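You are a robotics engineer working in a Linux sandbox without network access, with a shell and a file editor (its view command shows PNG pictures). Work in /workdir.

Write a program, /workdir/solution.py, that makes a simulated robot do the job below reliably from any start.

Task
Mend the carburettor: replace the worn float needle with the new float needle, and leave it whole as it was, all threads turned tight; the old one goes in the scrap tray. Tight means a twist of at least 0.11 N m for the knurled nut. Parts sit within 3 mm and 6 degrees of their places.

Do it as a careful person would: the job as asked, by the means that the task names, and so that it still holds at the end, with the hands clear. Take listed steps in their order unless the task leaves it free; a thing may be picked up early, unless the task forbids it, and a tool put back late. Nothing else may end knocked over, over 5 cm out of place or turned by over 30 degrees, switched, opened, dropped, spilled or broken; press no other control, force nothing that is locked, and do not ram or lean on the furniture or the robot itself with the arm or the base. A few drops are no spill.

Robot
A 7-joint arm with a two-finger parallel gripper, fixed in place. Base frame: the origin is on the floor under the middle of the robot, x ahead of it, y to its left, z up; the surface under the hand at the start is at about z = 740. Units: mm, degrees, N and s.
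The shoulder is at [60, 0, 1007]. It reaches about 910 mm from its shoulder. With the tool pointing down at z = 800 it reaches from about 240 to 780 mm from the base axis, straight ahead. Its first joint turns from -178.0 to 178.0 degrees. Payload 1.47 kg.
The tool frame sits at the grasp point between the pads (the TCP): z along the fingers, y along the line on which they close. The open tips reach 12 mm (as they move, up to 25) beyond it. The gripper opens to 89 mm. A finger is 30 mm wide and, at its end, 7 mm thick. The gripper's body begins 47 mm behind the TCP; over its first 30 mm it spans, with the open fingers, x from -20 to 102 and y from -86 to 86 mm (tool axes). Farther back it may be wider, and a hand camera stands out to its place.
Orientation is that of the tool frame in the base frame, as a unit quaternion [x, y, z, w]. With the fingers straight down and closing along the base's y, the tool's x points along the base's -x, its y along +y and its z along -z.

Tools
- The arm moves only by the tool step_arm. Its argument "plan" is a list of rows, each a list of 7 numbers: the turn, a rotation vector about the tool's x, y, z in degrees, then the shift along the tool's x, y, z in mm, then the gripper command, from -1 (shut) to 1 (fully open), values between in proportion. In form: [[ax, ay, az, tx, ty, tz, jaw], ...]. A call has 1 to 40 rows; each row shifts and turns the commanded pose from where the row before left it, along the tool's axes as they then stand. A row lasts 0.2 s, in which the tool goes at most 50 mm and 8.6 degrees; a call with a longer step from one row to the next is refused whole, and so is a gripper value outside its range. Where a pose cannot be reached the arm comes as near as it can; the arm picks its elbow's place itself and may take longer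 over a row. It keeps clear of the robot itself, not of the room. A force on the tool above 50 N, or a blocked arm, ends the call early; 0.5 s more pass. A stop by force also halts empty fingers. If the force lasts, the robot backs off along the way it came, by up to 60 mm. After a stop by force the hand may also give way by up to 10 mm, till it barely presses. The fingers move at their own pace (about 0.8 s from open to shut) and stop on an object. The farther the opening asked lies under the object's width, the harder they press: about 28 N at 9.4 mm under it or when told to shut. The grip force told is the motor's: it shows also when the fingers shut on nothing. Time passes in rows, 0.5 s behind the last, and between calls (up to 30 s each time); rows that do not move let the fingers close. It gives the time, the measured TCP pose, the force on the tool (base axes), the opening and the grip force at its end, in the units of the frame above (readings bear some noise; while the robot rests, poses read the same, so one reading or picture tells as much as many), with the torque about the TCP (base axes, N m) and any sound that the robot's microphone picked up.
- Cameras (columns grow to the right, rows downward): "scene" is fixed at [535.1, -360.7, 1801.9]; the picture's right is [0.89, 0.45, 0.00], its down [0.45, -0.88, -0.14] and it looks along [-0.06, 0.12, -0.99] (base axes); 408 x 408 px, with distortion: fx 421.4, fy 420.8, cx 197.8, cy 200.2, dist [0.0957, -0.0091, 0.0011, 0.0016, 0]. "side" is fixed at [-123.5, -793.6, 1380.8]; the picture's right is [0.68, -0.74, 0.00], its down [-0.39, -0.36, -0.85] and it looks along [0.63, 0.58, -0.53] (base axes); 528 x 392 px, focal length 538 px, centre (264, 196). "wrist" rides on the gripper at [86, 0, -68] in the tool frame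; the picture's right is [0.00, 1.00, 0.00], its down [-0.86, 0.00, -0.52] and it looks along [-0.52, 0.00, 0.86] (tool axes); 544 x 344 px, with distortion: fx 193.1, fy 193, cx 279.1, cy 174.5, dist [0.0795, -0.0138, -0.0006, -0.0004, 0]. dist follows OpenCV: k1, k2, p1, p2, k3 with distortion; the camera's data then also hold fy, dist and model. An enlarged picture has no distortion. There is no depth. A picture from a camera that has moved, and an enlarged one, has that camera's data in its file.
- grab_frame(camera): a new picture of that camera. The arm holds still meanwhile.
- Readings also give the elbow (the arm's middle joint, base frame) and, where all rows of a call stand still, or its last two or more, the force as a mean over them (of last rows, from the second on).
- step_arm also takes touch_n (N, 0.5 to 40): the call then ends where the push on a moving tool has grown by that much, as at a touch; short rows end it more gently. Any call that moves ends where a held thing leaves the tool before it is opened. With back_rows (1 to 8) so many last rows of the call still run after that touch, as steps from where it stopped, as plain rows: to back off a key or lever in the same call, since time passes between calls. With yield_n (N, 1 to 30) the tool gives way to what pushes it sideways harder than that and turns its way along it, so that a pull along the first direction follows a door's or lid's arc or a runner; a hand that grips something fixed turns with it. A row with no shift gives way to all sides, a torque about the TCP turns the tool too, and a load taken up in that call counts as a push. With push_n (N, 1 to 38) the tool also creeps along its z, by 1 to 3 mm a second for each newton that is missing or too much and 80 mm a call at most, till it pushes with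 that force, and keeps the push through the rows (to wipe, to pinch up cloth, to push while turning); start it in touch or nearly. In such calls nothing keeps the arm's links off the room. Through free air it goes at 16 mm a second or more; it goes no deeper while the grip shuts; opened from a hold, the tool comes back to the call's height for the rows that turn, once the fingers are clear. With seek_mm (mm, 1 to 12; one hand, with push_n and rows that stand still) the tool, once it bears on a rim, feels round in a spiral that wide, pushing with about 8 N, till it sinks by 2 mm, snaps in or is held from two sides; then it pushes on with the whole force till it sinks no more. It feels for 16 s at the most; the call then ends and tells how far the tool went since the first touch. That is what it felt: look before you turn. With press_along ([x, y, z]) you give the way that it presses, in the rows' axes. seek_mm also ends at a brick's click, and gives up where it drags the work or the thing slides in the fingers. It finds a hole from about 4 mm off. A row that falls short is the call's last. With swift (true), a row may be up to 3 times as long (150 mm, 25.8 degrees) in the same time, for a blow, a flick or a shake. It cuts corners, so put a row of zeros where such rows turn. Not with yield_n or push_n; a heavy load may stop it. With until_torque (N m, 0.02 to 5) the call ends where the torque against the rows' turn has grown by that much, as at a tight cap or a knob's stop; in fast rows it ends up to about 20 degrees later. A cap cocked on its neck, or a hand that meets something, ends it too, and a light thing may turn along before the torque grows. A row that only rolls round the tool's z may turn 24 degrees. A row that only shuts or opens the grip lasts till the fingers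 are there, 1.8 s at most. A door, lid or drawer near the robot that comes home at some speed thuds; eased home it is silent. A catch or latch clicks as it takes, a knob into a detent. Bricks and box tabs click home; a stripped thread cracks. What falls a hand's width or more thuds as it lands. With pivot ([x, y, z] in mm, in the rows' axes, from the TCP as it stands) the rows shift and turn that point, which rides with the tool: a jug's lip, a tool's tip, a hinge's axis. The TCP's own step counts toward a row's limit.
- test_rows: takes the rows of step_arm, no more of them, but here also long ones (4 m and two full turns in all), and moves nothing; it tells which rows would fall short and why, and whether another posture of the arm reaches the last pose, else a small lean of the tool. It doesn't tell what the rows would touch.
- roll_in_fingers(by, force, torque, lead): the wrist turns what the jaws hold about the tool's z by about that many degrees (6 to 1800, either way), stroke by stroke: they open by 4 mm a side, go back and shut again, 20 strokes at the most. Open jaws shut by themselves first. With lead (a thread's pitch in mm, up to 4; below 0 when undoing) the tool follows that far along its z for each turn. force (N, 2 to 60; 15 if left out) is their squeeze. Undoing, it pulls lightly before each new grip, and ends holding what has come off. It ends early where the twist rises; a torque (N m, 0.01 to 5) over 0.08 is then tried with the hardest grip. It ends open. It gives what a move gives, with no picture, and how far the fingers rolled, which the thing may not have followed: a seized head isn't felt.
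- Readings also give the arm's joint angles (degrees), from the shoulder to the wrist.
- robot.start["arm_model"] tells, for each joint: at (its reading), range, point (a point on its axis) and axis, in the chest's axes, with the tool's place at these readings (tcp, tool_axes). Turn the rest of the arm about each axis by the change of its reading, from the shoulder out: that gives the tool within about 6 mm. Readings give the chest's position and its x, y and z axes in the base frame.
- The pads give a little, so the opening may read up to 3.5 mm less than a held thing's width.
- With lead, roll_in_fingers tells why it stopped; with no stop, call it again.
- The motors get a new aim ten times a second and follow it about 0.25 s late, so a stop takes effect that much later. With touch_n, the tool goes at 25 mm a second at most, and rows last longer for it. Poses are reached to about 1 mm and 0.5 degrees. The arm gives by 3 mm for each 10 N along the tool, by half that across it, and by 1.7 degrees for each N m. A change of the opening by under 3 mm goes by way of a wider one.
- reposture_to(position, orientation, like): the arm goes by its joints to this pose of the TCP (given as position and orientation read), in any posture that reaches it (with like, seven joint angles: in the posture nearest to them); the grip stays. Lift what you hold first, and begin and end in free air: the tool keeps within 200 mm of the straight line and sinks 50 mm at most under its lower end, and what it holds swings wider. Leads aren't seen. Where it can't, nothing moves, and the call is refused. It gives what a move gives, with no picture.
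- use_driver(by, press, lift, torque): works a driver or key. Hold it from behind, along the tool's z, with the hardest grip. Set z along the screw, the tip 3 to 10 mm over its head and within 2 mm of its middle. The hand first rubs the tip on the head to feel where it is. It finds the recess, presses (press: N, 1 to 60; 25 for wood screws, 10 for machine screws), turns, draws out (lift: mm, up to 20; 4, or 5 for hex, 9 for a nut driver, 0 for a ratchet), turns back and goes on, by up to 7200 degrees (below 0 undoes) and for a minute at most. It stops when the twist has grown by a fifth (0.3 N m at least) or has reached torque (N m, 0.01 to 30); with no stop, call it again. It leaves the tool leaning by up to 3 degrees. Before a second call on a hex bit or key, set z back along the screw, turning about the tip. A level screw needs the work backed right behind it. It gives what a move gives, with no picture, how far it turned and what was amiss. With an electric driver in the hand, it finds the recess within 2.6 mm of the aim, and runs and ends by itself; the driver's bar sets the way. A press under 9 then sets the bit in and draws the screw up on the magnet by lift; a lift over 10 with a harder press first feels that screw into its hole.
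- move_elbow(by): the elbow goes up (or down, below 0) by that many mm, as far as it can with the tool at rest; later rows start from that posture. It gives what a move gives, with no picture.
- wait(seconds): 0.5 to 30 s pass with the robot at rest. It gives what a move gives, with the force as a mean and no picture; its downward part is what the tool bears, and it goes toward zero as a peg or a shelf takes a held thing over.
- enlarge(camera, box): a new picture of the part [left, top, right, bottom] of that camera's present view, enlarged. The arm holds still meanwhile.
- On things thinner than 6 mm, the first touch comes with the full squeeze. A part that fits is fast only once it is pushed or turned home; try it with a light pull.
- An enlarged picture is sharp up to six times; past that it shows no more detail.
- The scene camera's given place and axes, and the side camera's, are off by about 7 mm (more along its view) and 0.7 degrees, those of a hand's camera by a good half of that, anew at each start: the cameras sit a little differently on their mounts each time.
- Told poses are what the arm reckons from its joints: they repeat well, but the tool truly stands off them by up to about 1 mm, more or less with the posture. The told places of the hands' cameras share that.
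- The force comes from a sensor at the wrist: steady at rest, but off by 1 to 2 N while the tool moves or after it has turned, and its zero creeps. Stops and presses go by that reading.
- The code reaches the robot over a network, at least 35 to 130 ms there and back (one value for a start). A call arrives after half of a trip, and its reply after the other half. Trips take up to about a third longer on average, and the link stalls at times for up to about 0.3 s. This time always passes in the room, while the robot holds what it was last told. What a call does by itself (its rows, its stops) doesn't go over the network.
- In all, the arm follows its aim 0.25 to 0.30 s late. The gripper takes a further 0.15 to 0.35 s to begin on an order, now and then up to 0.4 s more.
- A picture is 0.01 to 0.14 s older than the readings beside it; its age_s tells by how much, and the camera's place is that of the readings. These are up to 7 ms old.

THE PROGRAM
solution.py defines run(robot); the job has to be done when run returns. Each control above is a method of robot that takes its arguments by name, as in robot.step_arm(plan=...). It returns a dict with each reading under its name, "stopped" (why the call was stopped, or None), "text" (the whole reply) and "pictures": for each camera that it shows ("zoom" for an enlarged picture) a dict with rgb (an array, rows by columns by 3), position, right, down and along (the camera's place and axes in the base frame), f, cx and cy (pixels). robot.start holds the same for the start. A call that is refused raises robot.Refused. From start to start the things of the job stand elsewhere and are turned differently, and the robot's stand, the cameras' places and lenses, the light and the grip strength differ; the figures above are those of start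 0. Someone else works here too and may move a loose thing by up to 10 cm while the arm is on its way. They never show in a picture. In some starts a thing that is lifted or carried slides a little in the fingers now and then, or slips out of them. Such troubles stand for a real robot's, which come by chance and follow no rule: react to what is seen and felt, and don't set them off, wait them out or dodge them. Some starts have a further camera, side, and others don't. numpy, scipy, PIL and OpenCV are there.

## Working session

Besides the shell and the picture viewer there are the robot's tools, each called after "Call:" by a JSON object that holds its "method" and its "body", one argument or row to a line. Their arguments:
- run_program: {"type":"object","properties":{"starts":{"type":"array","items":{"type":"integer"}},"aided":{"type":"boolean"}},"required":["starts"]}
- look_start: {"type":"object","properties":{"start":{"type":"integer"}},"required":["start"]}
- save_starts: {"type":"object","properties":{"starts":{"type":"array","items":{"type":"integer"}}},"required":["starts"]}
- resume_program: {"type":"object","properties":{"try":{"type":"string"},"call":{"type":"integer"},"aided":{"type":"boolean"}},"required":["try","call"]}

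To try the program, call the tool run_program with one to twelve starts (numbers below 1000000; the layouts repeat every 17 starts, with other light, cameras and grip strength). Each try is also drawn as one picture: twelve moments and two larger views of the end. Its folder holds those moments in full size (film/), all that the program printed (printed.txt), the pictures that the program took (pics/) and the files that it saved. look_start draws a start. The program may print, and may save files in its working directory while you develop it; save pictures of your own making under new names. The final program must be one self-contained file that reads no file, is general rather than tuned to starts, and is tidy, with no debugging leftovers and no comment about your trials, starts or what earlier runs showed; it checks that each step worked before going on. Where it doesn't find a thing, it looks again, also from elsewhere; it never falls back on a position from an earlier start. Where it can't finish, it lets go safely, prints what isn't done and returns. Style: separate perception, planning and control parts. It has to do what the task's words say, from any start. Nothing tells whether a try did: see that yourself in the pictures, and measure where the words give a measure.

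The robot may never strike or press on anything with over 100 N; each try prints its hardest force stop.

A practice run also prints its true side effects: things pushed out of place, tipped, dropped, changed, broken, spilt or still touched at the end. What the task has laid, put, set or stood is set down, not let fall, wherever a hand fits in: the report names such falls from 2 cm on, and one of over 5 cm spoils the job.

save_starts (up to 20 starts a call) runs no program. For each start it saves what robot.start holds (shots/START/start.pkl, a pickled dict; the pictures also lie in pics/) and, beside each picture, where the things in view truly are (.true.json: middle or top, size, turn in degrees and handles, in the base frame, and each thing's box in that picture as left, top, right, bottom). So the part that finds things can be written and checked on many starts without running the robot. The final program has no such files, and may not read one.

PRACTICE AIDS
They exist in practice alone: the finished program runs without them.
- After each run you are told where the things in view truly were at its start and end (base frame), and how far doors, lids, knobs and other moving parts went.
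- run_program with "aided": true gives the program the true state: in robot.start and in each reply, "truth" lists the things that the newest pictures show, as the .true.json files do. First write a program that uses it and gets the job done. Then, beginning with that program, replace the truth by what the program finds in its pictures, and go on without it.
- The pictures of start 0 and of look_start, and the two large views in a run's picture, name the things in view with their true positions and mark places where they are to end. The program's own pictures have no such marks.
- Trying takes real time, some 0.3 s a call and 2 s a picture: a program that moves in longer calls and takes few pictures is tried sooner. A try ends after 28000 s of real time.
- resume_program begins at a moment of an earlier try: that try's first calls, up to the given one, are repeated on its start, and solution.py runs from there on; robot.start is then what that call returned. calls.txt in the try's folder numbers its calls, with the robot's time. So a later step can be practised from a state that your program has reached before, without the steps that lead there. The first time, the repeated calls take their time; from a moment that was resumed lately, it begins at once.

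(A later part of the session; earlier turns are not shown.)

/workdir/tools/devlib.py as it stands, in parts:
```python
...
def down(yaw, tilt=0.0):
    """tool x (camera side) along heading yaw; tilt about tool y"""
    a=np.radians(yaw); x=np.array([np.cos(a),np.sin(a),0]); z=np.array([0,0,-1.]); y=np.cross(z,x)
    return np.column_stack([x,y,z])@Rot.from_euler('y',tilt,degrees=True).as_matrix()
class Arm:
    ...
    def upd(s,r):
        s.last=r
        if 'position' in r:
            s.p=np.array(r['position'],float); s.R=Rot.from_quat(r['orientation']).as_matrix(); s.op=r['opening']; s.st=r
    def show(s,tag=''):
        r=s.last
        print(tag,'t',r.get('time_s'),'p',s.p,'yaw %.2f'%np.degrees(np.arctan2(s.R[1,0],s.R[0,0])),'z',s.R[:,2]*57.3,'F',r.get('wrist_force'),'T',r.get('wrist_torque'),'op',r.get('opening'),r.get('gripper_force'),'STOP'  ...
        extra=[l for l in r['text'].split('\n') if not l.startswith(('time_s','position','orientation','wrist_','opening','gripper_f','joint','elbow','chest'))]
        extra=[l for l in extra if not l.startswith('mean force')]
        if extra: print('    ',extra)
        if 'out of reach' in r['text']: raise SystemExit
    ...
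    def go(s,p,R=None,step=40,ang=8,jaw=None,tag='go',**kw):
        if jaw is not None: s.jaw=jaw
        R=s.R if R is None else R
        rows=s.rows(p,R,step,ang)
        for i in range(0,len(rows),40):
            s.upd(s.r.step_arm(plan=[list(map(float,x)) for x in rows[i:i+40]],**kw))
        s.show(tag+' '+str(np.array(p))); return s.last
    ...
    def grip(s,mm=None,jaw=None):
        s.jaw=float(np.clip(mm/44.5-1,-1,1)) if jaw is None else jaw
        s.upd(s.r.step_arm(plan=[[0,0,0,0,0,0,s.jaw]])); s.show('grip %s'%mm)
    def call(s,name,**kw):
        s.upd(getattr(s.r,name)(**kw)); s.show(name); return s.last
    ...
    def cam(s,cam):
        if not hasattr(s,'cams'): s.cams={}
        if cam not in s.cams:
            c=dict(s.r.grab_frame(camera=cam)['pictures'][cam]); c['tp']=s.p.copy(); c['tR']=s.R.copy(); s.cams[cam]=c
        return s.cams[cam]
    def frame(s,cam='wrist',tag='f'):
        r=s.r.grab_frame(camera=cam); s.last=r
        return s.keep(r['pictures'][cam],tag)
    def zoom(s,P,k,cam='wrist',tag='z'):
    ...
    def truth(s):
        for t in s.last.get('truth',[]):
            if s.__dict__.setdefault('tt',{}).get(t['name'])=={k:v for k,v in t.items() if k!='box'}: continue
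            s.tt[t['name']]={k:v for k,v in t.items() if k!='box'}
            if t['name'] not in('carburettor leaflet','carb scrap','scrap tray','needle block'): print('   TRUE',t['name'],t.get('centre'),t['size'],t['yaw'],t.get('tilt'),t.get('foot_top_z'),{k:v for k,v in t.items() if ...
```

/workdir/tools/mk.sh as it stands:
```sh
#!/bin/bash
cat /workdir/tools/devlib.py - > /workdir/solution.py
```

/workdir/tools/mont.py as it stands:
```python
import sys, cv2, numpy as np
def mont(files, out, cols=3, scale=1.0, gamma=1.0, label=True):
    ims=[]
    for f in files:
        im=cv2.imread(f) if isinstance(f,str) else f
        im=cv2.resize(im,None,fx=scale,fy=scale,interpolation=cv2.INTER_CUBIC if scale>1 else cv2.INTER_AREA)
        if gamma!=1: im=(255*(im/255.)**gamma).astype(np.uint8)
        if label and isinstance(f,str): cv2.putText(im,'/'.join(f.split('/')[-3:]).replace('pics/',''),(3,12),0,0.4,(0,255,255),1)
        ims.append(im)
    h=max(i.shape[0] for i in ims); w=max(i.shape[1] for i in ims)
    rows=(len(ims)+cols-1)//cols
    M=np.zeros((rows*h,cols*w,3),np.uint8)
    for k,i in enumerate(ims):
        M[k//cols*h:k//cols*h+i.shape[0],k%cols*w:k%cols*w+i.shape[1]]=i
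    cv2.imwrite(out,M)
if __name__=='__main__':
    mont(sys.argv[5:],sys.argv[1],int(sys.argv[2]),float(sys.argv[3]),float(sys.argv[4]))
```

Call:
{"method": "resume_program", "body": {
  "try": "008_start0",
  "call": 90,
  "aided": true
}}

```text
start 0: the program ran to its end; ended at 278 s after 41 calls; force stops 0; side effects: none; picture: runs/010_start0/film.png
truly, at the start (base frame, mm): new float needle middle [550.0, 105.0, 750.0], turned -127.0 degrees; float chamber middle [455.0, -135.0, 829.0], turned -90.0 degrees; knurled nut middle [455.0, -135.0, 854.0], turned -90.0 degrees; carb scrap top [550.0, -158.0, 744.0], turned -91.0 degrees; scrap tray middle [550.0, -158.0, 752.0], turned -91.0 degrees; needle block middle [505.0, 35.0, 750.0], turned -90.0 degrees; carburettor leaflet middle [585.0, -465.0, 873.0], turned -93.0 degrees
truly, at the end (base frame, mm): new float needle middle [455.0, -151.0, 822.0], turned -133.0 degrees; twin float middle [341.0, 34.0, 752.0], turned -89.0 degrees; float chamber middle [341.0, -149.0, 757.0], turned -90.0 degrees; knurled nut middle [340.0, -60.0, 747.0], turned 88.0 degrees; worn float needle middle [555.0, -156.0, 754.0], turned -91.0 degrees; carb scrap top [550.0, -158.0, 744.0], turned -91.0 degrees; scrap tray middle [550.0, -158.0, 752.0], turned -91.0 degrees; needle block middle [505.0, 35.0, 750.0], turned -90.0 degrees; carburettor leaflet middle [588.0, -464.0, 873.0], turned -93.0 degrees
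 the row's line, as far along as the tool got"]
   TRUE worn float needle [555.0, -156.0, 763.0] [7.0, 7.0, 20.0] -90.0 1 [753.0, 773.0] {}
grip 20 t 260.2 p [ 554.9 -164.3  790.1] yaw -90.16 z [ -0.08   0.08 -57.3 ] F [-0.3, 0.0, 0.1] T [0.0, -0.03, -0.02] op 20.0 0.0 
   TRUE worn float needle [555.0, -156.0, 754.0] [7.0, 7.0, 20.0] -91.0 0 [744.0, 764.0] {}
go [ 555 -165  890] t 261.6 p [ 554.9 -165.4  890.3] yaw -89.68 z [  0.16   0.   -57.3 ] F [0.0, -0.2, 0.2] T [0.03, -0.01, -0.01] op 20.0 0.1 
go [550  97 890] t 263.6 p [550.1  97.4 890.1] yaw -89.84 z [ -0.08  -0.08 -57.3 ] F [-0.2, 0.1, 0.2] T [-0.03, -0.03, -0.01] op 20.0 0.0 
go [550  97 810] t 264.8 p [550.8  96.9 809.7] yaw -90.32 z [ -0.16   0.   -57.3 ] F [-0.4, -0.2, 0.3] T [0.03, -0.06, 0.0] op 20.0 0.1 
go [550  97 777] t 266.4 p [550.   96.9 777.4] yaw -89.84 z [  0.16   0.16 -57.3 ] F [-0.3, -0.1, 0.2] T [0.02, -0.05, 0.0] op 20.0 0.2 
grip 0 t 267.7 p [549.9  96.8 777.5] yaw -89.84 z [  0.32   0.16 -57.3 ] F [-0.2, 0.0, 0.2] T [0.0, -0.03, 0.0] op 6.9 26.9 
   TRUE new float needle [550.0, 105.0, 750.0] [7.0, 7.0, 20.0] -127.0 1 [740.0, 760.0] {}
go [550  97 890] t 269.7 p [549.8  97.3 889.5] yaw -89.92 z [ -0.16  -0.   -57.3 ] F [0.0, -0.3, 0.1] T [0.05, 0.01, -0.01] op 6.9 27.1 
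   TRUE new float needle [550.0, 106.0, 862.0] [7.0, 7.0, 20.0] -127.0 0 [852.0, 872.0] {}
go [ 455 -159  890] t 271.8 p [ 453.9 -158.7  890.5] yaw -90.16 z [  0.    0.  -57.3] F [-0.1, -0.2, 0.1] T [0.01, 0.0, -0.01] op 6.9 27.5 
go [ 455 -159  861] t 272.6 p [ 455.4 -158.5  860.3] yaw -90.16 z [ -0.16   0.   -57.3 ] F [-0.2, 0.0, -0.1] T [0.01, -0.01, 0.0] op 6.9 27.6 
   TRUE new float needle [455.0, -150.0, 833.0] [7.0, 7.0, 20.0] -127.0 0 [823.0, 843.0] {}
go [ 455 -159  847] t 275.6 p [ 455.4 -159.2  852.9] yaw -90.16 z [ -0.16   0.   -57.3 ] F [-0.2, -0.2, 0.1] T [0.03, 0.06, 0.01] op 6.9 27.7 STOP
     ["stopped in row 11: the force on the tool changed by as much as was asked; the commanded pose now lies on the row's line, as far along as the tool got"]
   TRUE new float needle [455.0, -151.0, 825.0] [7.0, 7.0, 20.0] -127.0 0 [815.0, 835.0] {}
grip 20 t 276.9 p [ 455.5 -159.2  853. ] yaw -90.16 z [ -0.16   0.   -57.3 ] F [-0.2, 0.0, 0.0] T [0.01, -0.04, 0.0] op 20.0 0.1 
   TRUE new float needle [455.0, -151.0, 822.0] [7.0, 7.0, 20.0] -133.0 1 [812.0, 832.0] {}
go [ 455 -159  890] t 277.9 p [ 454.  -158.2  890.3] yaw -89.68 z [  0.49  -0.16 -57.3 ] F [0.3, -0.4, 0.0] T [0.07, 0.04, 0.0] op 20.0 0.0
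```

```bash
cd /workdir; R=$(ls -d runs/* | tail -1); head -22 $R/printed.txt | cut -c1-170; python3 tools/mont.py v/a.png 4 0.9 0.8 $R/d*.png
```

```text
go [ 455 -159  890] t 248.2 p [ 455.8 -159.4  891. ] yaw -90.00 z [  0.   -0.  -57.3] F [-0.1, -0.3, 0.1] T [0.04, -0.01, 0.0] op 20.5 0.1 
go [ 455 -159  865] t 249.1 p [ 454.9 -158.9  865.4] yaw -89.84 z [ -0.08  -0.08 -57.3 ] F [-0.1, -0.3, -0.1] T [0.03, -0.01, 0.0] op 20.5 0.0 
go [ 455 -159  849] t 250.9 p [ 454.6 -158.9  849.2] yaw -89.84 z [  0.08  -0.08 -57.3 ] F [-0.4, 0.1, 2.6] T [0.0, -0.02, 0.01] op 20.5 0.0 
grip 0 t 252.4 p [ 454.6 -158.8  848.9] yaw -89.84 z [  0.   -0.  -57.3] F [-0.3, 0.1, 2.3] T [0.03, -0.01, 0.01] op 7.1 27.5 
   TRUE twin float [341.0, 34.0, 752.0] [51.0, 45.0, 24.0] -89.0 0 [740.0, 764.0] {}
   TRUE float chamber [341.0, -149.0, 757.0] [70.0, 58.0, 35.0] -90.0 0 [740.0, 775.0] {}
   TRUE knurled nut [340.0, -60.0, 747.0] [22.0, 22.0, 14.0] 88.0 0 [740.0, 754.0] {}
   TRUE worn float needle [455.0, -151.0, 822.0] [7.0, 7.0, 20.0] -90.0 2 [812.0, 832.0] {}
go [ 455 -159  865] t 254.2 p [ 455.  -158.7  864.6] yaw -90.40 z [  0.08  -0.08 -57.3 ] F [-0.1, -0.1, 0.0] T [0.01, -0.01, 0.0] op 6.9 28.0 
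   TRUE new float needle [550.0, 105.0, 750.0] [7.0, 7.0, 20.0] -127.0 0 [740.0, 760.0] {}
   TRUE worn float needle [455.0, -151.0, 838.0] [7.0, 7.0, 20.0] -90.0 2 [828.0, 848.0] {}
go [ 455 -159  890] t 255.3 p [ 454.7 -159.3  890.3] yaw -89.92 z [  0.08  -0.08 -57.3 ] F [0.2, 0.1, -0.1] T [-0.01, 0.02, 0.0] op 6.9 28.3 
go [ 555 -165  890] t 256.7 p [ 555.5 -165.   889.3] yaw -90.00 z [ -0.16   0.   -57.3 ] F [-0.1, -0.4, 0.0] T [0.04, -0.03, 0.0] op 6.9 27.9 
go [ 555 -165  790] t 257.9 p [ 555.  -165.2  790.7] yaw -90.33 z [  0.24  -0.41 -57.3 ] F [-1.7, -0.3, 2.8] T [-0.24, -0.15, -0.15] op 6.9 28.2 
go [ 555 -165  770] t 259.0 p [ 554.8 -164.4  790. ] yaw -90.08 z [ -0.08   0.08 -57.3 ] F [-0.5, -0.2, 0.2] T [-0.02, -0.04, -0.05] op 6.9 27.7 STOP
     ["stopped in row 2: the force on the tool changed by as much as was asked; the commanded pose now lies on the row's line, as far along as the tool got"]
   TRUE worn float needle [555.0, -156.0, 763.0] [7.0, 7.0, 20.0] -90.0 1 [753.0, 773.0] {}
grip 20 t 260.2 p [ 554.9 -164.3  790.1] yaw -90.16 z [ -0.08   0.08 -57.3 ] F [-0.3, 0.0, 0.1] T [0.0, -0.03, -0.02] op 20.0 0.0 
   TRUE worn float needle [555.0, -156.0, 754.0] [7.0, 7.0, 20.0] -91.0 0 [744.0, 764.0] {}
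go [ 555 -165  890] t 261.6 p [ 554.9 -165.4  890.3] yaw -89.68 z [  0.16   0.   -57.3 ] F [0.0, -0.2, 0.2] T [0.03, -0.01, -0.01] op 20.0 0.1 
go [550  97 890] t 263.6 p [550.1  97.4 890.1] yaw -89.84 z [ -0.08  -0.08 -57.3 ] F [-0.2, 0.1, 0.2] T [-0.03, -0.03, -0.01] op 20.0 0.0 
go [550  97 810] t 264.8 p [550.8  96.9 809.7] yaw -90.32 z [ -0.16   0.   -57.3 ] F [-0.4, -0.2, 0.3] T [0.03, -0.06, 0.0] op 20.0 0.1 
```

View /workdir/v/a.png

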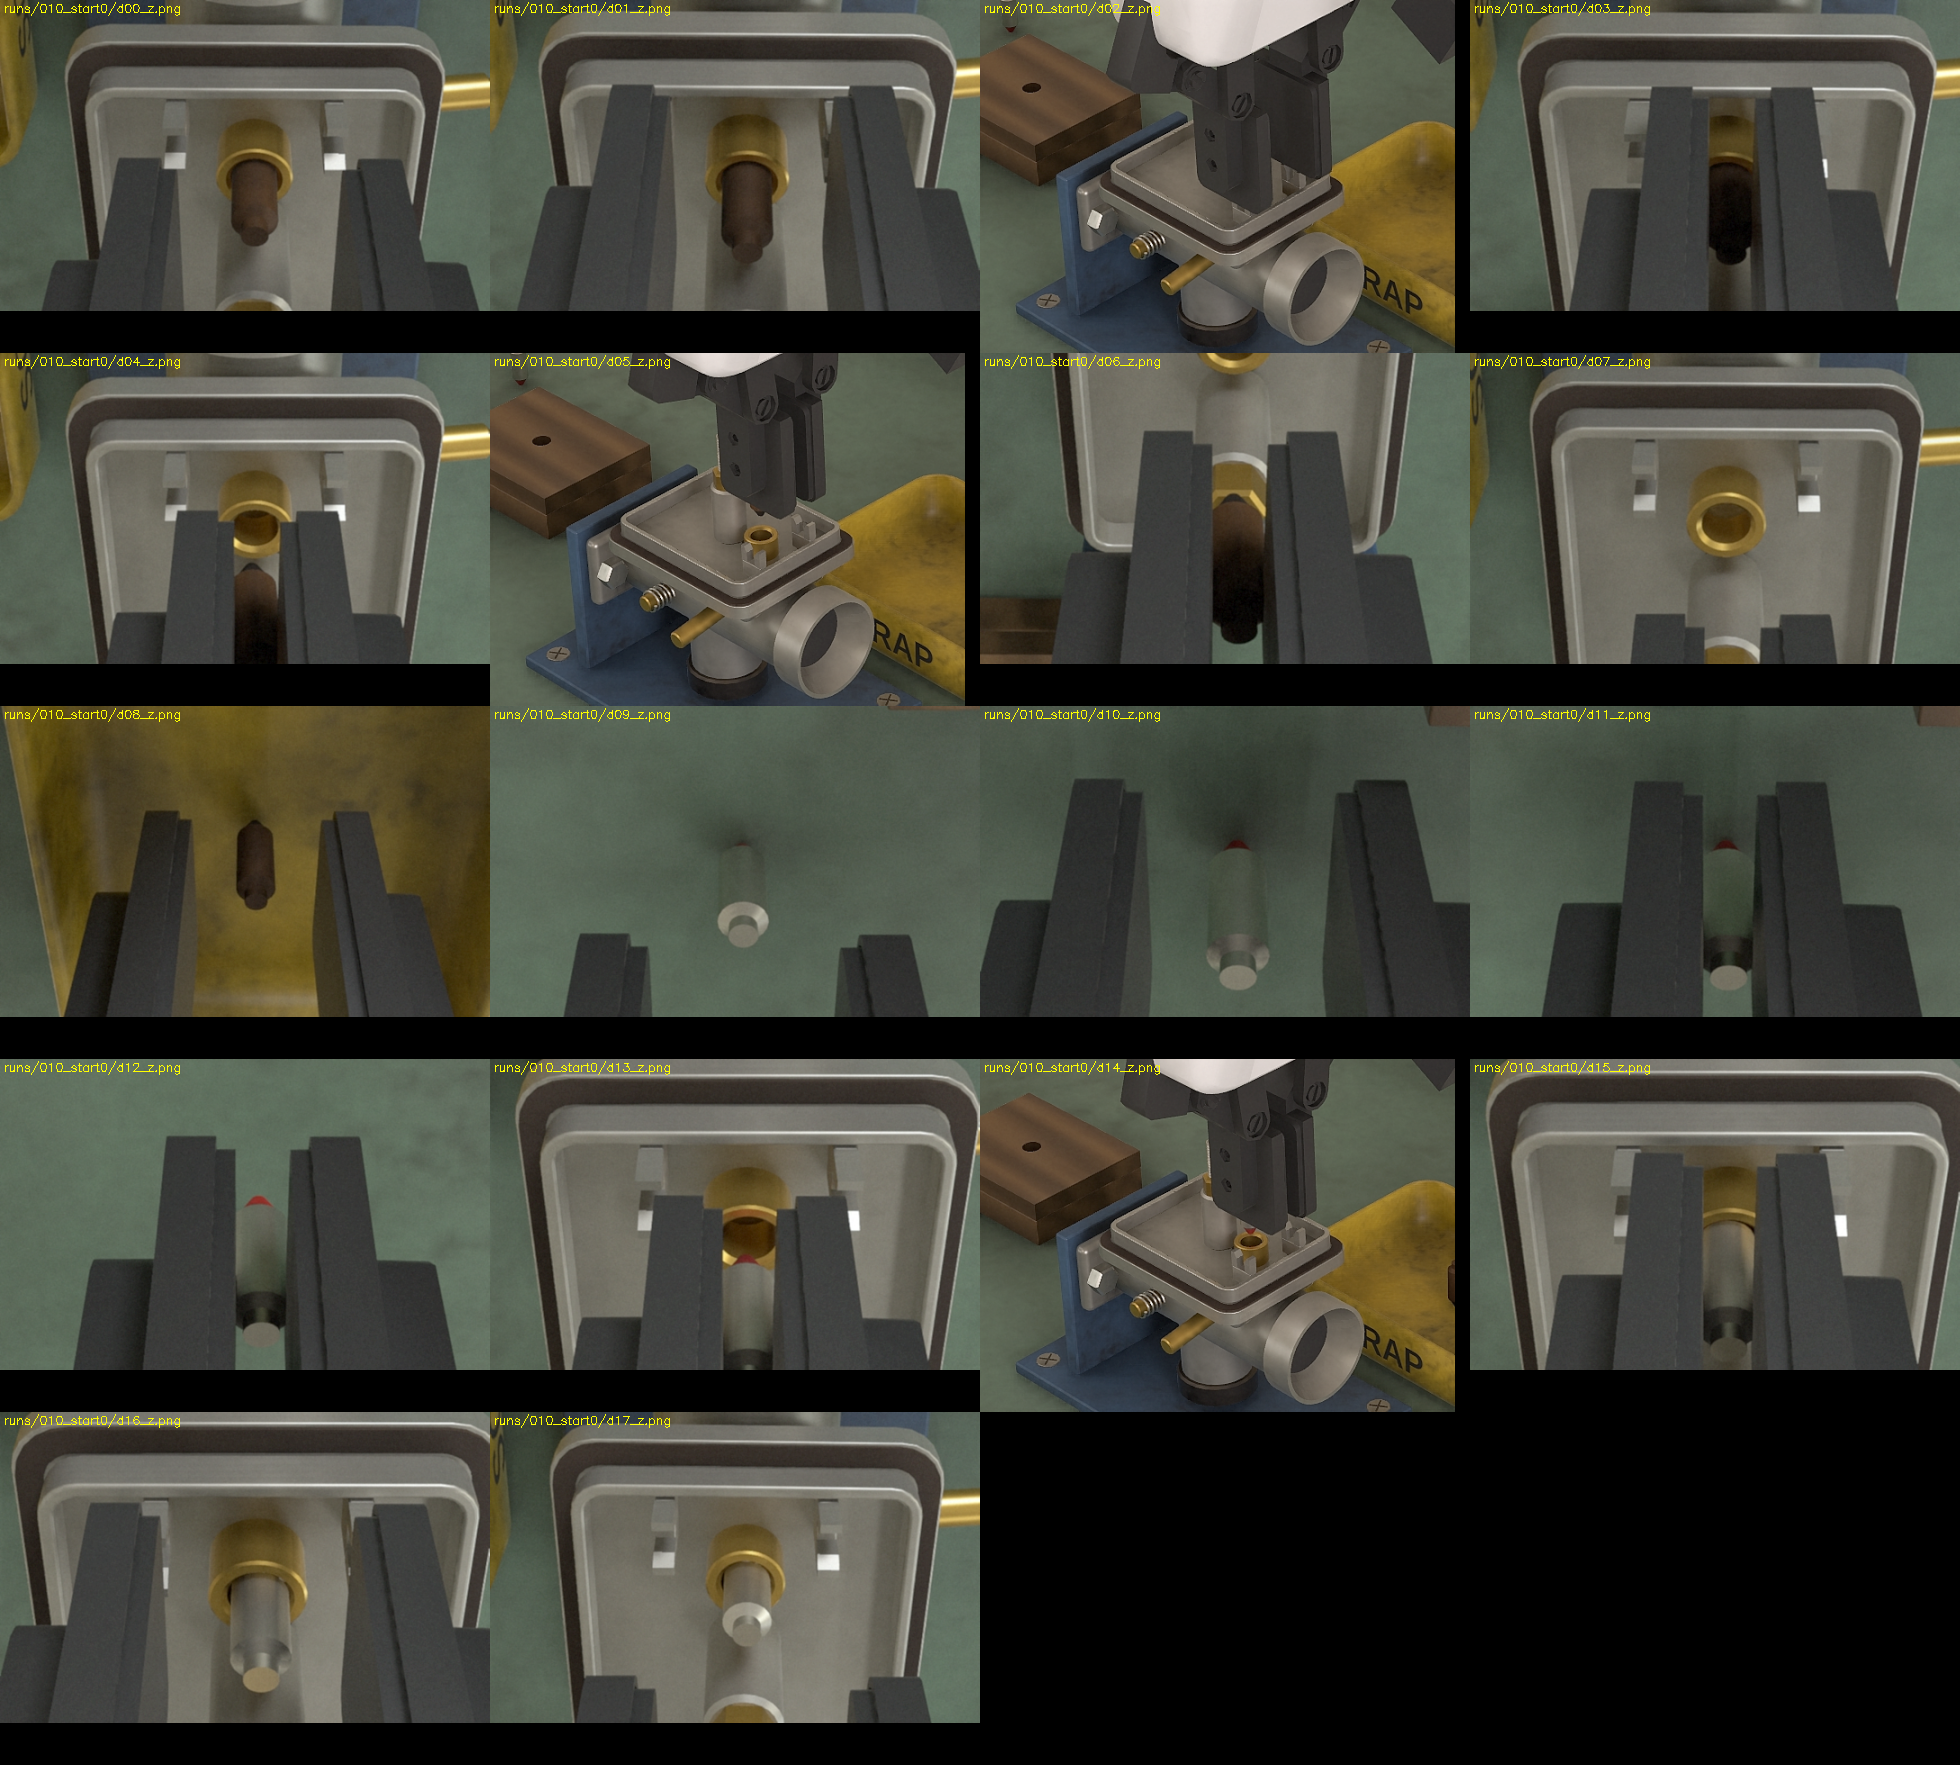

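```bash
cd /workdir; tail -1 runs/010_start0/calls.txt
tools/mk.sh <<'EOF'
def run(robot):
    a=Arm(robot,jaw=60/44.5-1)
    C=np.array([455,-135,822.]); S=np.array([455,-151,822.])
    a.go([341,40,890],down(-90)); a.go([341,40,775.5],down(-90),step=20); a.grip(36)
    a.go([341,40,895],down(-90)); a.go([455,-130,895],down(-90)); a.go([455,-130,862],down(-90),step=10); a.zoom(C,3); a.truth()
    a.go([455,-130,840],down(-90),step=1,touch_n=3); a.zoom(C,3); a.truth()
    a.grip(56); a.zoom(C,3); a.truth()
    a.go([455,-130,900],down(-90),step=20); a.jaw=0.8
    a.go([341,-149,900],down(-90)); a.go([341,-149,780],down(-90),step=20); a.grip(45); a.zoom(a.p-[0,0,15],2); a.truth()
    a.go([341,-149,910],down(-90)); a.go([455,-135,910],down(-90)); a.zoom(C+[0,-15,20],2); a.truth()
    a.go([455,-135,895],down(-90),step=10)
    a.go([455,-135,845],down(-90),step=2,touch_n=4); a.zoom(C+[0,-15,10],2); a.truth()
    a.grip(80); a.zoom(C+[0,-15,10],2); a.zoom(C,6,'side'); a.truth()
    a.go([455,-135,910],down(-90)); a.jaw=-0.1
    a.go([340,-60,910],down(-90)); a.go([340,-60,768],down(-90),step=20); a.grip(10); a.zoom(a.p-[0,0,20],5); a.truth()
    a.go([340,-60,900],down(-90)); a.go([455,-135,900],down(-90)); a.go([455,-135,888],down(-90)); a.zoom(a.p-[0,0,28],4); a.truth()
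    a.go([455,-135,870],down(-90),step=1,touch_n=3); a.zoom(a.p-[0,0,28],4); a.truth()
    for i in range(4):
        r=a.call('roll_in_fingers',by=1800,force=20,lead=1.0,torque=0.16); a.zoom(a.p-[0,0,28],4); a.truth()
        if r['stopped']: break
    a.zoom(C+[0,0,15],6,'side')
EOF
```

```text
131 277.9 s enlarge
```

Call:
{"method": "resume_program", "body": {
  "try": "010_start0",
  "call": 131,
  "aided": true
}}

```text
start 0: the program ran to its end; ended at 483 s after 45 calls; force stops 0; side effects: none; picture: runs/011_start0/film.png
truly, at the start (base frame, mm): new float needle middle [550.0, 105.0, 750.0], turned -127.0 degrees; float chamber middle [455.0, -135.0, 829.0], turned -90.0 degrees; knurled nut middle [455.0, -135.0, 854.0], turned -90.0 degrees; carb scrap top [550.0, -158.0, 744.0], turned -91.0 degrees; scrap tray middle [550.0, -158.0, 752.0], turned -91.0 degrees; needle block middle [505.0, 35.0, 750.0], turned -90.0 degrees; carburettor leaflet middle [585.0, -465.0, 873.0], turned -93.0 degrees
truly, at the end (base frame, mm): float chamber middle [455.0, -135.0, 829.0], turned -90.0 degrees; knurled nut middle [455.0, -135.0, 854.0], turned 72.0 degrees; worn float needle middle [555.0, -156.0, 754.0], turned -91.0 degrees; carb scrap top [550.0, -158.0, 744.0], turned -91.0 degrees; scrap tray middle [550.0, -158.0, 752.0], turned -91.0 degrees; needle block middle [505.0, 35.0, 750.0], turned -90.0 degrees; carburettor leaflet middle [588.0, -464.0, 873.0], turned -93.0 degrees
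0 
   TRUE float chamber [455.0, -135.0, 829.0] [70.0, 58.0, 35.0] -90.0 0 [812.0, 847.0] {}
go [ 455 -135  910] t 316.1 p [ 455.1 -135.2  910.8] yaw -90.08 z [  0.16  -0.   -57.3 ] F [0.0, 0.0, 0.0] T [0.0, 0.0, 0.0] op 80.5 0.1 
go [340 -60 910] t 317.6 p [339.4 -59.9 909.6] yaw -89.60 z [ -0.16  -0.   -57.3 ] F [0.2, -0.1, 0.2] T [0.02, 0.04, 0.0] op 40.5 0.1 
go [340 -60 768] t 319.9 p [339.4 -59.9 768.1] yaw -90.16 z [ -0.32   0.   -57.3 ] F [-0.4, -0.3, 0.0] T [0.05, -0.06, 0.0] op 40.5 0.0 
grip 10 t 321.1 p [339.4 -59.8 768.4] yaw -90.16 z [ -0.16   0.   -57.3 ] F [-0.2, -0.1, 0.3] T [0.01, -0.02, 0.0] op 22.1 27.6 
   TRUE knurled nut [339.0, -60.0, 747.0] [22.0, 22.0, 14.0] 88.0 0 [740.0, 754.0] {}
go [340 -60 900] t 322.7 p [340.  -60.3 899.3] yaw -90.16 z [ -0.32   0.   -57.3 ] F [0.1, -0.3, -0.6] T [0.05, 0.03, 0.0] op 22.1 28.2 
go [ 455 -135  900] t 324.3 p [ 455.6 -134.9  900.8] yaw -90.08 z [  0.16  -0.   -57.3 ] F [0.2, 0.1, -0.1] T [-0.01, 0.04, 0.0] op 22.1 28.2 
go [ 455 -135  888] t 325.1 p [ 455.3 -134.7  888.8] yaw -90.08 z [  0.16  -0.   -57.3 ] F [0.1, 0.0, -0.5] T [0.0, 0.02, 0.0] op 22.1 27.8 
   TRUE knurled nut [455.0, -134.0, 867.0] [22.0, 22.0, 14.0] 88.0 0 [860.0, 874.0] {}
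go [ 455 -135  870] t 327.4 p [ 455.  -134.8  881.4] yaw -90.08 z [  0.16  -0.   -57.3 ] F [0.0, -0.1, 0.1] T [0.0, 0.03, -0.02] op 22.1 27.8 STOP
     ["stopped in row 8: the force on the tool changed by as much as was asked; the commanded pose now lies on the row's line, as far along as the tool got"]
   TRUE knurled nut [455.0, -135.0, 860.0] [22.0, 22.0, 14.0] 87.0 0 [853.0, 867.0] {}
roll_in_fingers t 387.4 p [ 454.8 -135.   879.5] yaw -169.79 z [  0.22   0.13 -57.3 ] F [0.1, 0.2, -0.6] T [0.03, 0.01, 0.05] op 34.0 0.0 
     ['fingers rolled: 980.0', 'strokes: 6']
   TRUE knurled nut [455.0, -135.0, 857.0] [22.0, 22.0, 14.0] -173.0 0 [850.0, 864.0] {}
roll_in_fingers t 447.9 p [ 454.6 -135.   876.5] yaw -170.25 z [ -0.18  -0.59 -57.3 ] F [0.1, 0.1, -0.5] T [0.05, 0.01, 0.05] op 32.9 0.0 
     ['fingers rolled: 900.0', 'strokes: 6']
   TRUE knurled nut [455.0, -135.0, 855.0] [22.0, 22.0, 14.0] 6.0 0 [848.0, 862.0] {}
roll_in_fingers t 482.8 p [ 455.4 -135.4  875.7] yaw -60.41 z [ -0.05  -0.77 -57.29] F [0.1, 0.0, 0.2] T [-0.01, 0.02, -0.02] op 33.1 0.0 STOP
     ['fingers rolled: 290.0', 'strokes: 4', 'stopped: the twist at the wrist rose to the torque asked for']
   TRUE knurled nut [455.0, -135.0, 854.0] [22.0, 22.0, 14.0] 72.0 0 [847.0, 861.0] {}
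```

```bash
cd /workdir; R=$(ls -d runs/* | tail -1); grep -v "stopped in row" $R/printed.txt | head -34 | tail -26 | cut -c1-150; python3 tools/mont.py v/a.png 4 0.8 0.8 $R/d*.png
```

```text
   TRUE float chamber [341.0, -149.0, 757.0] [70.0, 58.0, 35.0] -90.0 0 [740.0, 775.0] {}
   TRUE knurled nut [340.0, -60.0, 747.0] [22.0, 22.0, 14.0] 88.0 0 [740.0, 754.0] {}
   TRUE worn float needle [555.0, -156.0, 754.0] [7.0, 7.0, 20.0] -91.0 0 [744.0, 764.0] {}
go [ 455 -130  840] t 294.4 p [ 455.4 -130.7  847.7] yaw -89.92 z [  0.   -0.  -57.3] F [-0.1, 0.1, 0.3] T [0.0, -0.01, 0.0] op 45.3 23.1 STOP
   TRUE twin float [455.0, -136.0, 824.0] [51.0, 45.0, 24.0] -90.0 0 [812.0, 836.0] {}
grip 56 t 295.7 p [ 455.4 -130.7  847.7] yaw -89.92 z [  0.   -0.  -57.3] F [0.0, 0.1, -0.1] T [-0.02, 0.01, 0.01] op 55.9 0.1 
go [ 455 -130  900] t 297.1 p [ 454.1 -130.1  899.9] yaw -90.00 z [  0.    0.  -57.3] F [0.3, 0.2, 0.0] T [-0.03, 0.06, 0.0] op 55.9 0.0 
go [ 341 -149  900] t 298.9 p [ 341.8 -148.3  899.2] yaw -90.40 z [  0.    0.  -57.3] F [0.0, 0.2, 0.1] T [-0.04, 0.01, 0.0] op 80.0 0.1 
go [ 341 -149  780] t 300.7 p [ 341.6 -149.2  779.9] yaw -89.92 z [ -0.24   0.08 -57.3 ] F [0.2, 0.2, 0.0] T [-0.03, 0.02, 0.0] op 80.0 0.0 
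grip 45 t 302.2 p [ 341.6 -149.1  780.1] yaw -89.92 z [ -0.16  -0.   -57.3 ] F [-0.2, -0.1, 0.0] T [0.01, 0.0, 0.01] op 58.0 27.2 
go [ 341 -149  910] t 303.7 p [ 339.5 -148.9  910. ] yaw -90.00 z [  0.     0.32 -57.3 ] F [0.1, 0.3, -1.0] T [-0.04, 0.03, -0.01] op 58.0 27.7 
go [ 455 -135  910] t 305.8 p [ 454.6 -135.8  910.6] yaw -90.00 z [  0.32  -0.16 -57.3 ] F [-0.1, 0.1, -0.9] T [-0.02, -0.01, 0.0] op 58.0 27.9 
   TRUE float chamber [455.0, -136.0, 888.0] [70.0, 58.0, 35.0] -90.0 0 [870.0, 906.0] {}
go [ 455 -135  895] t 307.0 p [ 455.3 -135.1  895.3] yaw -90.00 z [  0.08  -0.08 -57.3 ] F [-0.1, 0.0, -0.8] T [0.0, -0.01, 0.01] op 58.0 28.2 
go [ 455 -135  845] t 312.6 p [ 455.2 -134.9  852. ] yaw -90.00 z [  0.16   0.   -57.3 ] F [0.0, -0.1, 0.2] T [0.03, 0.0, 0.0] op 58.0 28.3 STOP
   TRUE float chamber [455.0, -135.0, 830.0] [70.0, 58.0, 35.0] -90.0 0 [812.0, 847.0] {}
grip 80 t 314.7 p [ 456.  -134.4  852.3] yaw -90.00 z [  0.16   0.   -57.3 ] F [-0.2, 0.0, 0.2] T [0.0, -0.03, 0.0] op 80.5 0.0 
   TRUE float chamber [455.0, -135.0, 829.0] [70.0, 58.0, 35.0] -90.0 0 [812.0, 847.0] {}
go [ 455 -135  910] t 316.1 p [ 455.1 -135.2  910.8] yaw -90.08 z [  0.16  -0.   -57.3 ] F [0.0, 0.0, 0.0] T [0.0, 0.0, 0.0] op 80.5 0.1 
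go [340 -60 910] t 317.6 p [339.4 -59.9 909.6] yaw -89.60 z [ -0.16  -0.   -57.3 ] F [0.2, -0.1, 0.2] T [0.02, 0.04, 0.0] op 40.5 0.1 
go [340 -60 768] t 319.9 p [339.4 -59.9 768.1] yaw -90.16 z [ -0.32   0.   -57.3 ] F [-0.4, -0.3, 0.0] T [0.05, -0.06, 0.0] op 40.5 0.0 
grip 10 t 321.1 p [339.4 -59.8 768.4] yaw -90.16 z [ -0.16   0.   -57.3 ] F [-0.2, -0.1, 0.3] T [0.01, -0.02, 0.0] op 22.1 27.6 
   TRUE knurled nut [339.0, -60.0, 747.0] [22.0, 22.0, 14.0] 88.0 0 [740.0, 754.0] {}
go [340 -60 900] t 322.7 p [340.  -60.3 899.3] yaw -90.16 z [ -0.32   0.   -57.3 ] F [0.1, -0.3, -0.6] T [0.05, 0.03, 0.0] op 22.1 28.2 
go [ 455 -135  900] t 324.3 p [ 455.6 -134.9  900.8] yaw -90.08 z [  0.16  -0.   -57.3 ] F [0.2, 0.1, -0.1] T [-0.01, 0.04, 0.0] op 22.1 28.2 
go [ 455 -135  888] t 325.1 p [ 455.3 -134.7  888.8] yaw -90.08 z [  0.16  -0.   -57.3 ] F [0.1, 0.0, -0.5] T [0.0, 0.02, 0.0] op 22.1 27.8 
```

View /workdir/v/a.png

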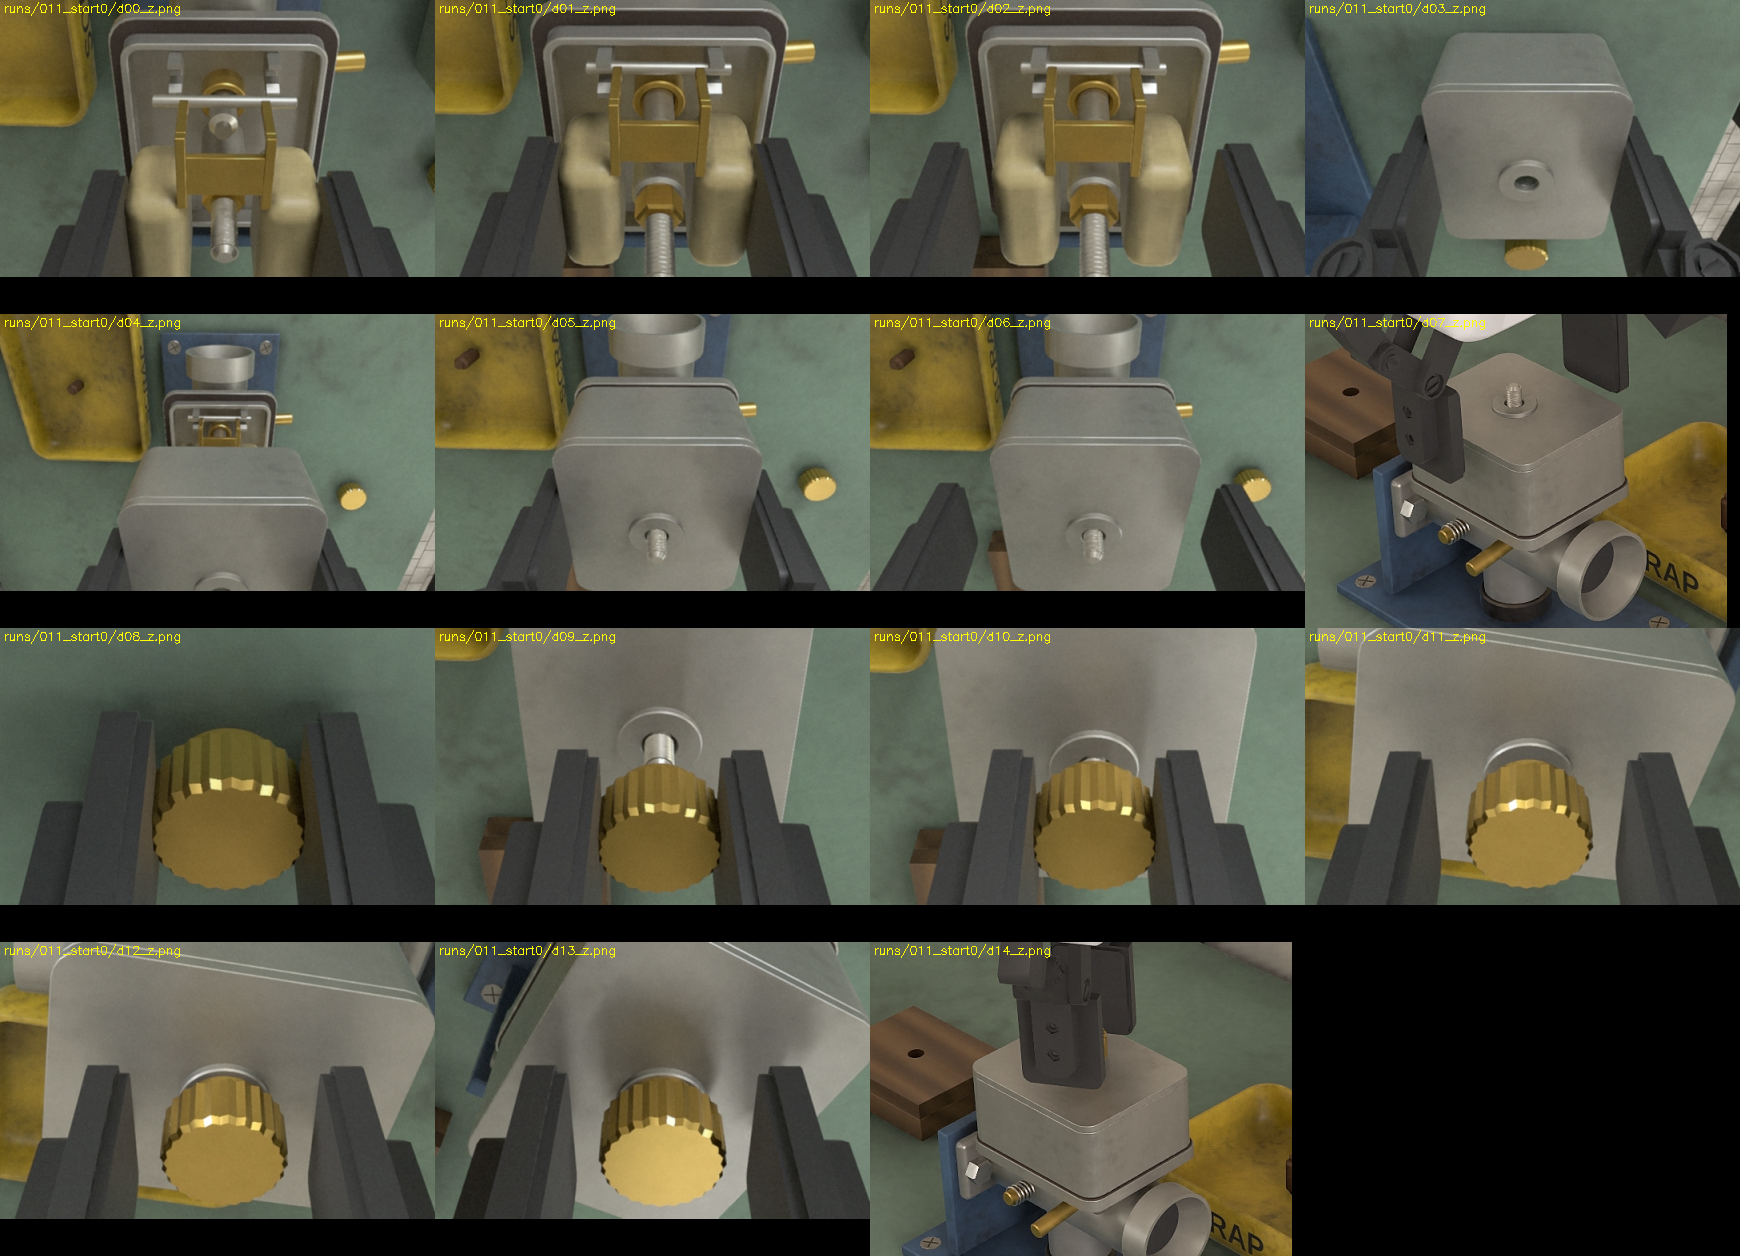

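```bash
cd /workdir; tail -5 runs/011_start0/calls.txt | tr '\n' ';'
tools/mk.sh <<'EOF'
def run(robot):
    a=Arm(robot,jaw=33/44.5-1)
    a.go([455,-135,874],down(-60))
    a.call('wait',seconds=1)
    a.grip(0); a.call('wait',seconds=1); a.frame(); a.truth()
    for i in range(14):
        a.upd(robot.step_arm(plan=[[0,0,2,0,0,0,-1.]]+[[0,0,0,0,0,0,-1.]]*3)); a.show('turn'); a.frame(); a.truth()
    a.grip(34)
    a.go([455,-135,960],down(-60))
    c=a.cam('side'); P=np.array([330,-330,1000.])
    v=P-c['position']; yaw=np.degrees(np.arctan2(v[1],v[0]))
    a.go(P,down(yaw-90),jaw=-1); a.zoom(P+[0,0,120],1.3,'side'); a.zoom(P+[0,0,10],4,'side')
    a.go(P,down(yaw),jaw=-1); a.zoom(P+[0,0,120],1.3,'side'); a.zoom(P+[0,0,10],4,'side')
    a.go(P,down(yaw-180),jaw=-0.5);  a.zoom(P+[0,0,120],1.3,'side'); a.zoom(P+[0,0,10],4,'side')
EOF
```

```text
172 447.9 s roll_in_fingers;173 448.0 s enlarge;174 482.8 s roll_in_fingers;175 482.9 s enlarge;176 483.0 s enlarge;
```

Call:
{"method": "resume_program", "body": {
  "try": "011_start0",
  "call": 176,
  "aided": true
}}

```text
start 0: the program ran to its end; ended at 377 s after 43 calls; force stops 0; side effects: none; picture: runs/012_start0/film.png
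truly, at the start (base frame, mm): new float needle middle [550.0, 105.0, 750.0], turned -127.0 degrees; float chamber middle [455.0, -135.0, 829.0], turned -90.0 degrees; knurled nut middle [455.0, -135.0, 854.0], turned -90.0 degrees; carb scrap top [550.0, -158.0, 744.0], turned -91.0 degrees; scrap tray middle [550.0, -158.0, 752.0], turned -91.0 degrees; needle block middle [505.0, 35.0, 750.0], turned -90.0 degrees; carburettor leaflet middle [585.0, -465.0, 873.0], turned -93.0 degrees
truly, at the end (base frame, mm): new float needle middle [455.0, -150.0, 822.0], turned -127.0 degrees; twin float middle [455.0, -136.0, 824.0], turned -90.0 degrees; float chamber middle [391.0, -144.0, 769.0], turned -90.0 degrees; knurled nut middle [340.0, -60.0, 747.0], turned 88.0 degrees; worn float needle middle [555.0, -156.0, 754.0], turned -91.0 degrees; carb scrap top [550.0, -158.0, 744.0], turned -91.0 degrees; carburettor leaflet middle [588.0, -464.0, 873.0], turned -93.0 degrees; scrap tray middle [550.0, -158.0, 752.0], turned -91.0 degrees
 -134.3  874. ] yaw -63.76 z [ -0.08  -0.35 -57.3 ] F [0.4, 0.4, -0.2] T [-0.06, 0.02, 0.09] op 5.5 27.8 
turn t 347.2 p [ 454.8 -134.3  874. ] yaw -65.66 z [ -0.09  -0.35 -57.3 ] F [0.6, 0.0, -0.2] T [-0.03, 0.04, 0.08] op 5.5 27.5 
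turn t 348.7 p [ 454.8 -134.4  873.9] yaw -67.57 z [ -0.1   -0.35 -57.3 ] F [0.3, 0.2, -0.2] T [-0.08, 0.02, 0.06] op 5.5 28.0 
turn t 350.2 p [ 454.8 -134.4  873.9] yaw -69.64 z [ -0.1   -0.35 -57.3 ] F [0.1, 0.0, -0.1] T [-0.03, 0.03, 0.07] op 5.5 27.9 
turn t 351.8 p [ 454.9 -134.4  874. ] yaw -71.77 z [ -0.13  -0.19 -57.3 ] F [0.3, 0.1, -0.4] T [-0.03, 0.04, 0.06] op 5.5 28.0 
turn t 353.3 p [ 454.9 -134.5  874. ] yaw -73.74 z [ -0.05  -0.25 -57.3 ] F [0.2, 0.0, -0.5] T [-0.03, 0.0, 0.1] op 5.5 28.3 
turn t 354.8 p [ 454.9 -134.4  873.9] yaw -75.62 z [ -0.05  -0.25 -57.3 ] F [-0.1, 0.2, -0.4] T [-0.03, -0.01, 0.11] op 5.5 28.1 
turn t 356.3 p [ 454.9 -134.5  874. ] yaw -77.66 z [ -0.05  -0.25 -57.3 ] F [0.3, 0.1, -0.4] T [-0.03, 0.02, 0.14] op 5.5 28.1 
turn t 357.9 p [ 454.9 -134.5  874. ] yaw -79.70 z [ -0.06  -0.25 -57.3 ] F [0.4, 0.0, -0.4] T [-0.05, 0.04, 0.13] op 5.5 28.3 
turn t 359.4 p [ 454.9 -134.6  874. ] yaw -81.49 z [ -0.06  -0.25 -57.3 ] F [0.1, -0.2, -0.4] T [-0.01, 0.01, 0.13] op 5.5 27.5 
turn t 360.9 p [ 454.9 -134.5  874. ] yaw -83.68 z [ -0.07  -0.25 -57.3 ] F [0.2, 0.3, -0.5] T [-0.03, 0.02, 0.11] op 5.5 28.1 
turn t 362.5 p [ 454.9 -134.6  874. ] yaw -85.54 z [ -0.07  -0.25 -57.3 ] F [0.4, 0.1, -0.4] T [-0.03, 0.03, 0.13] op 5.5 27.8 
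turn t 364.0 p [ 455.  -134.6  874. ] yaw -87.73 z [ -0.08  -0.24 -57.3 ] F [0.0, 0.0, -0.3] T [-0.07, 0.02, 0.07] op 5.5 28.1 
grip 34 t 365.5 p [ 455.  -134.6  874. ] yaw -87.73 z [ -0.08  -0.24 -57.3 ] F [0.1, 0.3, -0.5] T [-0.03, 0.02, 0.0] op 33.6 0.1 
go [ 455 -135  960] t 366.9 p [ 454.9 -134.8  960.3] yaw -60.10 z [  0.2   -0.11 -57.3 ] F [0.4, 0.6, -0.4] T [-0.1, 0.04, -0.02] op 33.6 0.1 
go [ 330. -330. 1000.] t 369.0 p [ 329.5 -329.8 1000.3] yaw -44.41 z [ -0.06   0.15 -57.3 ] F [0.5, 0.1, 0.1] T [-0.04, 0.07, -0.02] op 0.0 22.6 
go [ 330. -330. 1000.] t 372.2 p [ 329.9 -329.5  999.9] yaw 45.80 z [  0.    0.  -57.3] F [0.3, 0.4, -0.3] T [-0.08, 0.04, -0.02] op 0.0 22.5 
go [ 330. -330. 1000.] t 376.9 p [ 330.5 -329.2  999.6] yaw -175.76 z [  0.12  -0.22 -57.3 ] F [0.1, 0.2, -0.4] T [0.04, 0.01, 0.07] op 22.1 0.0 
     ['out of reach, approached as far as the arm can: row 19 (row 19: joint 7 at its end (1 is at the shoulder); short by 0.0 mm and 8.0 degrees)']
```

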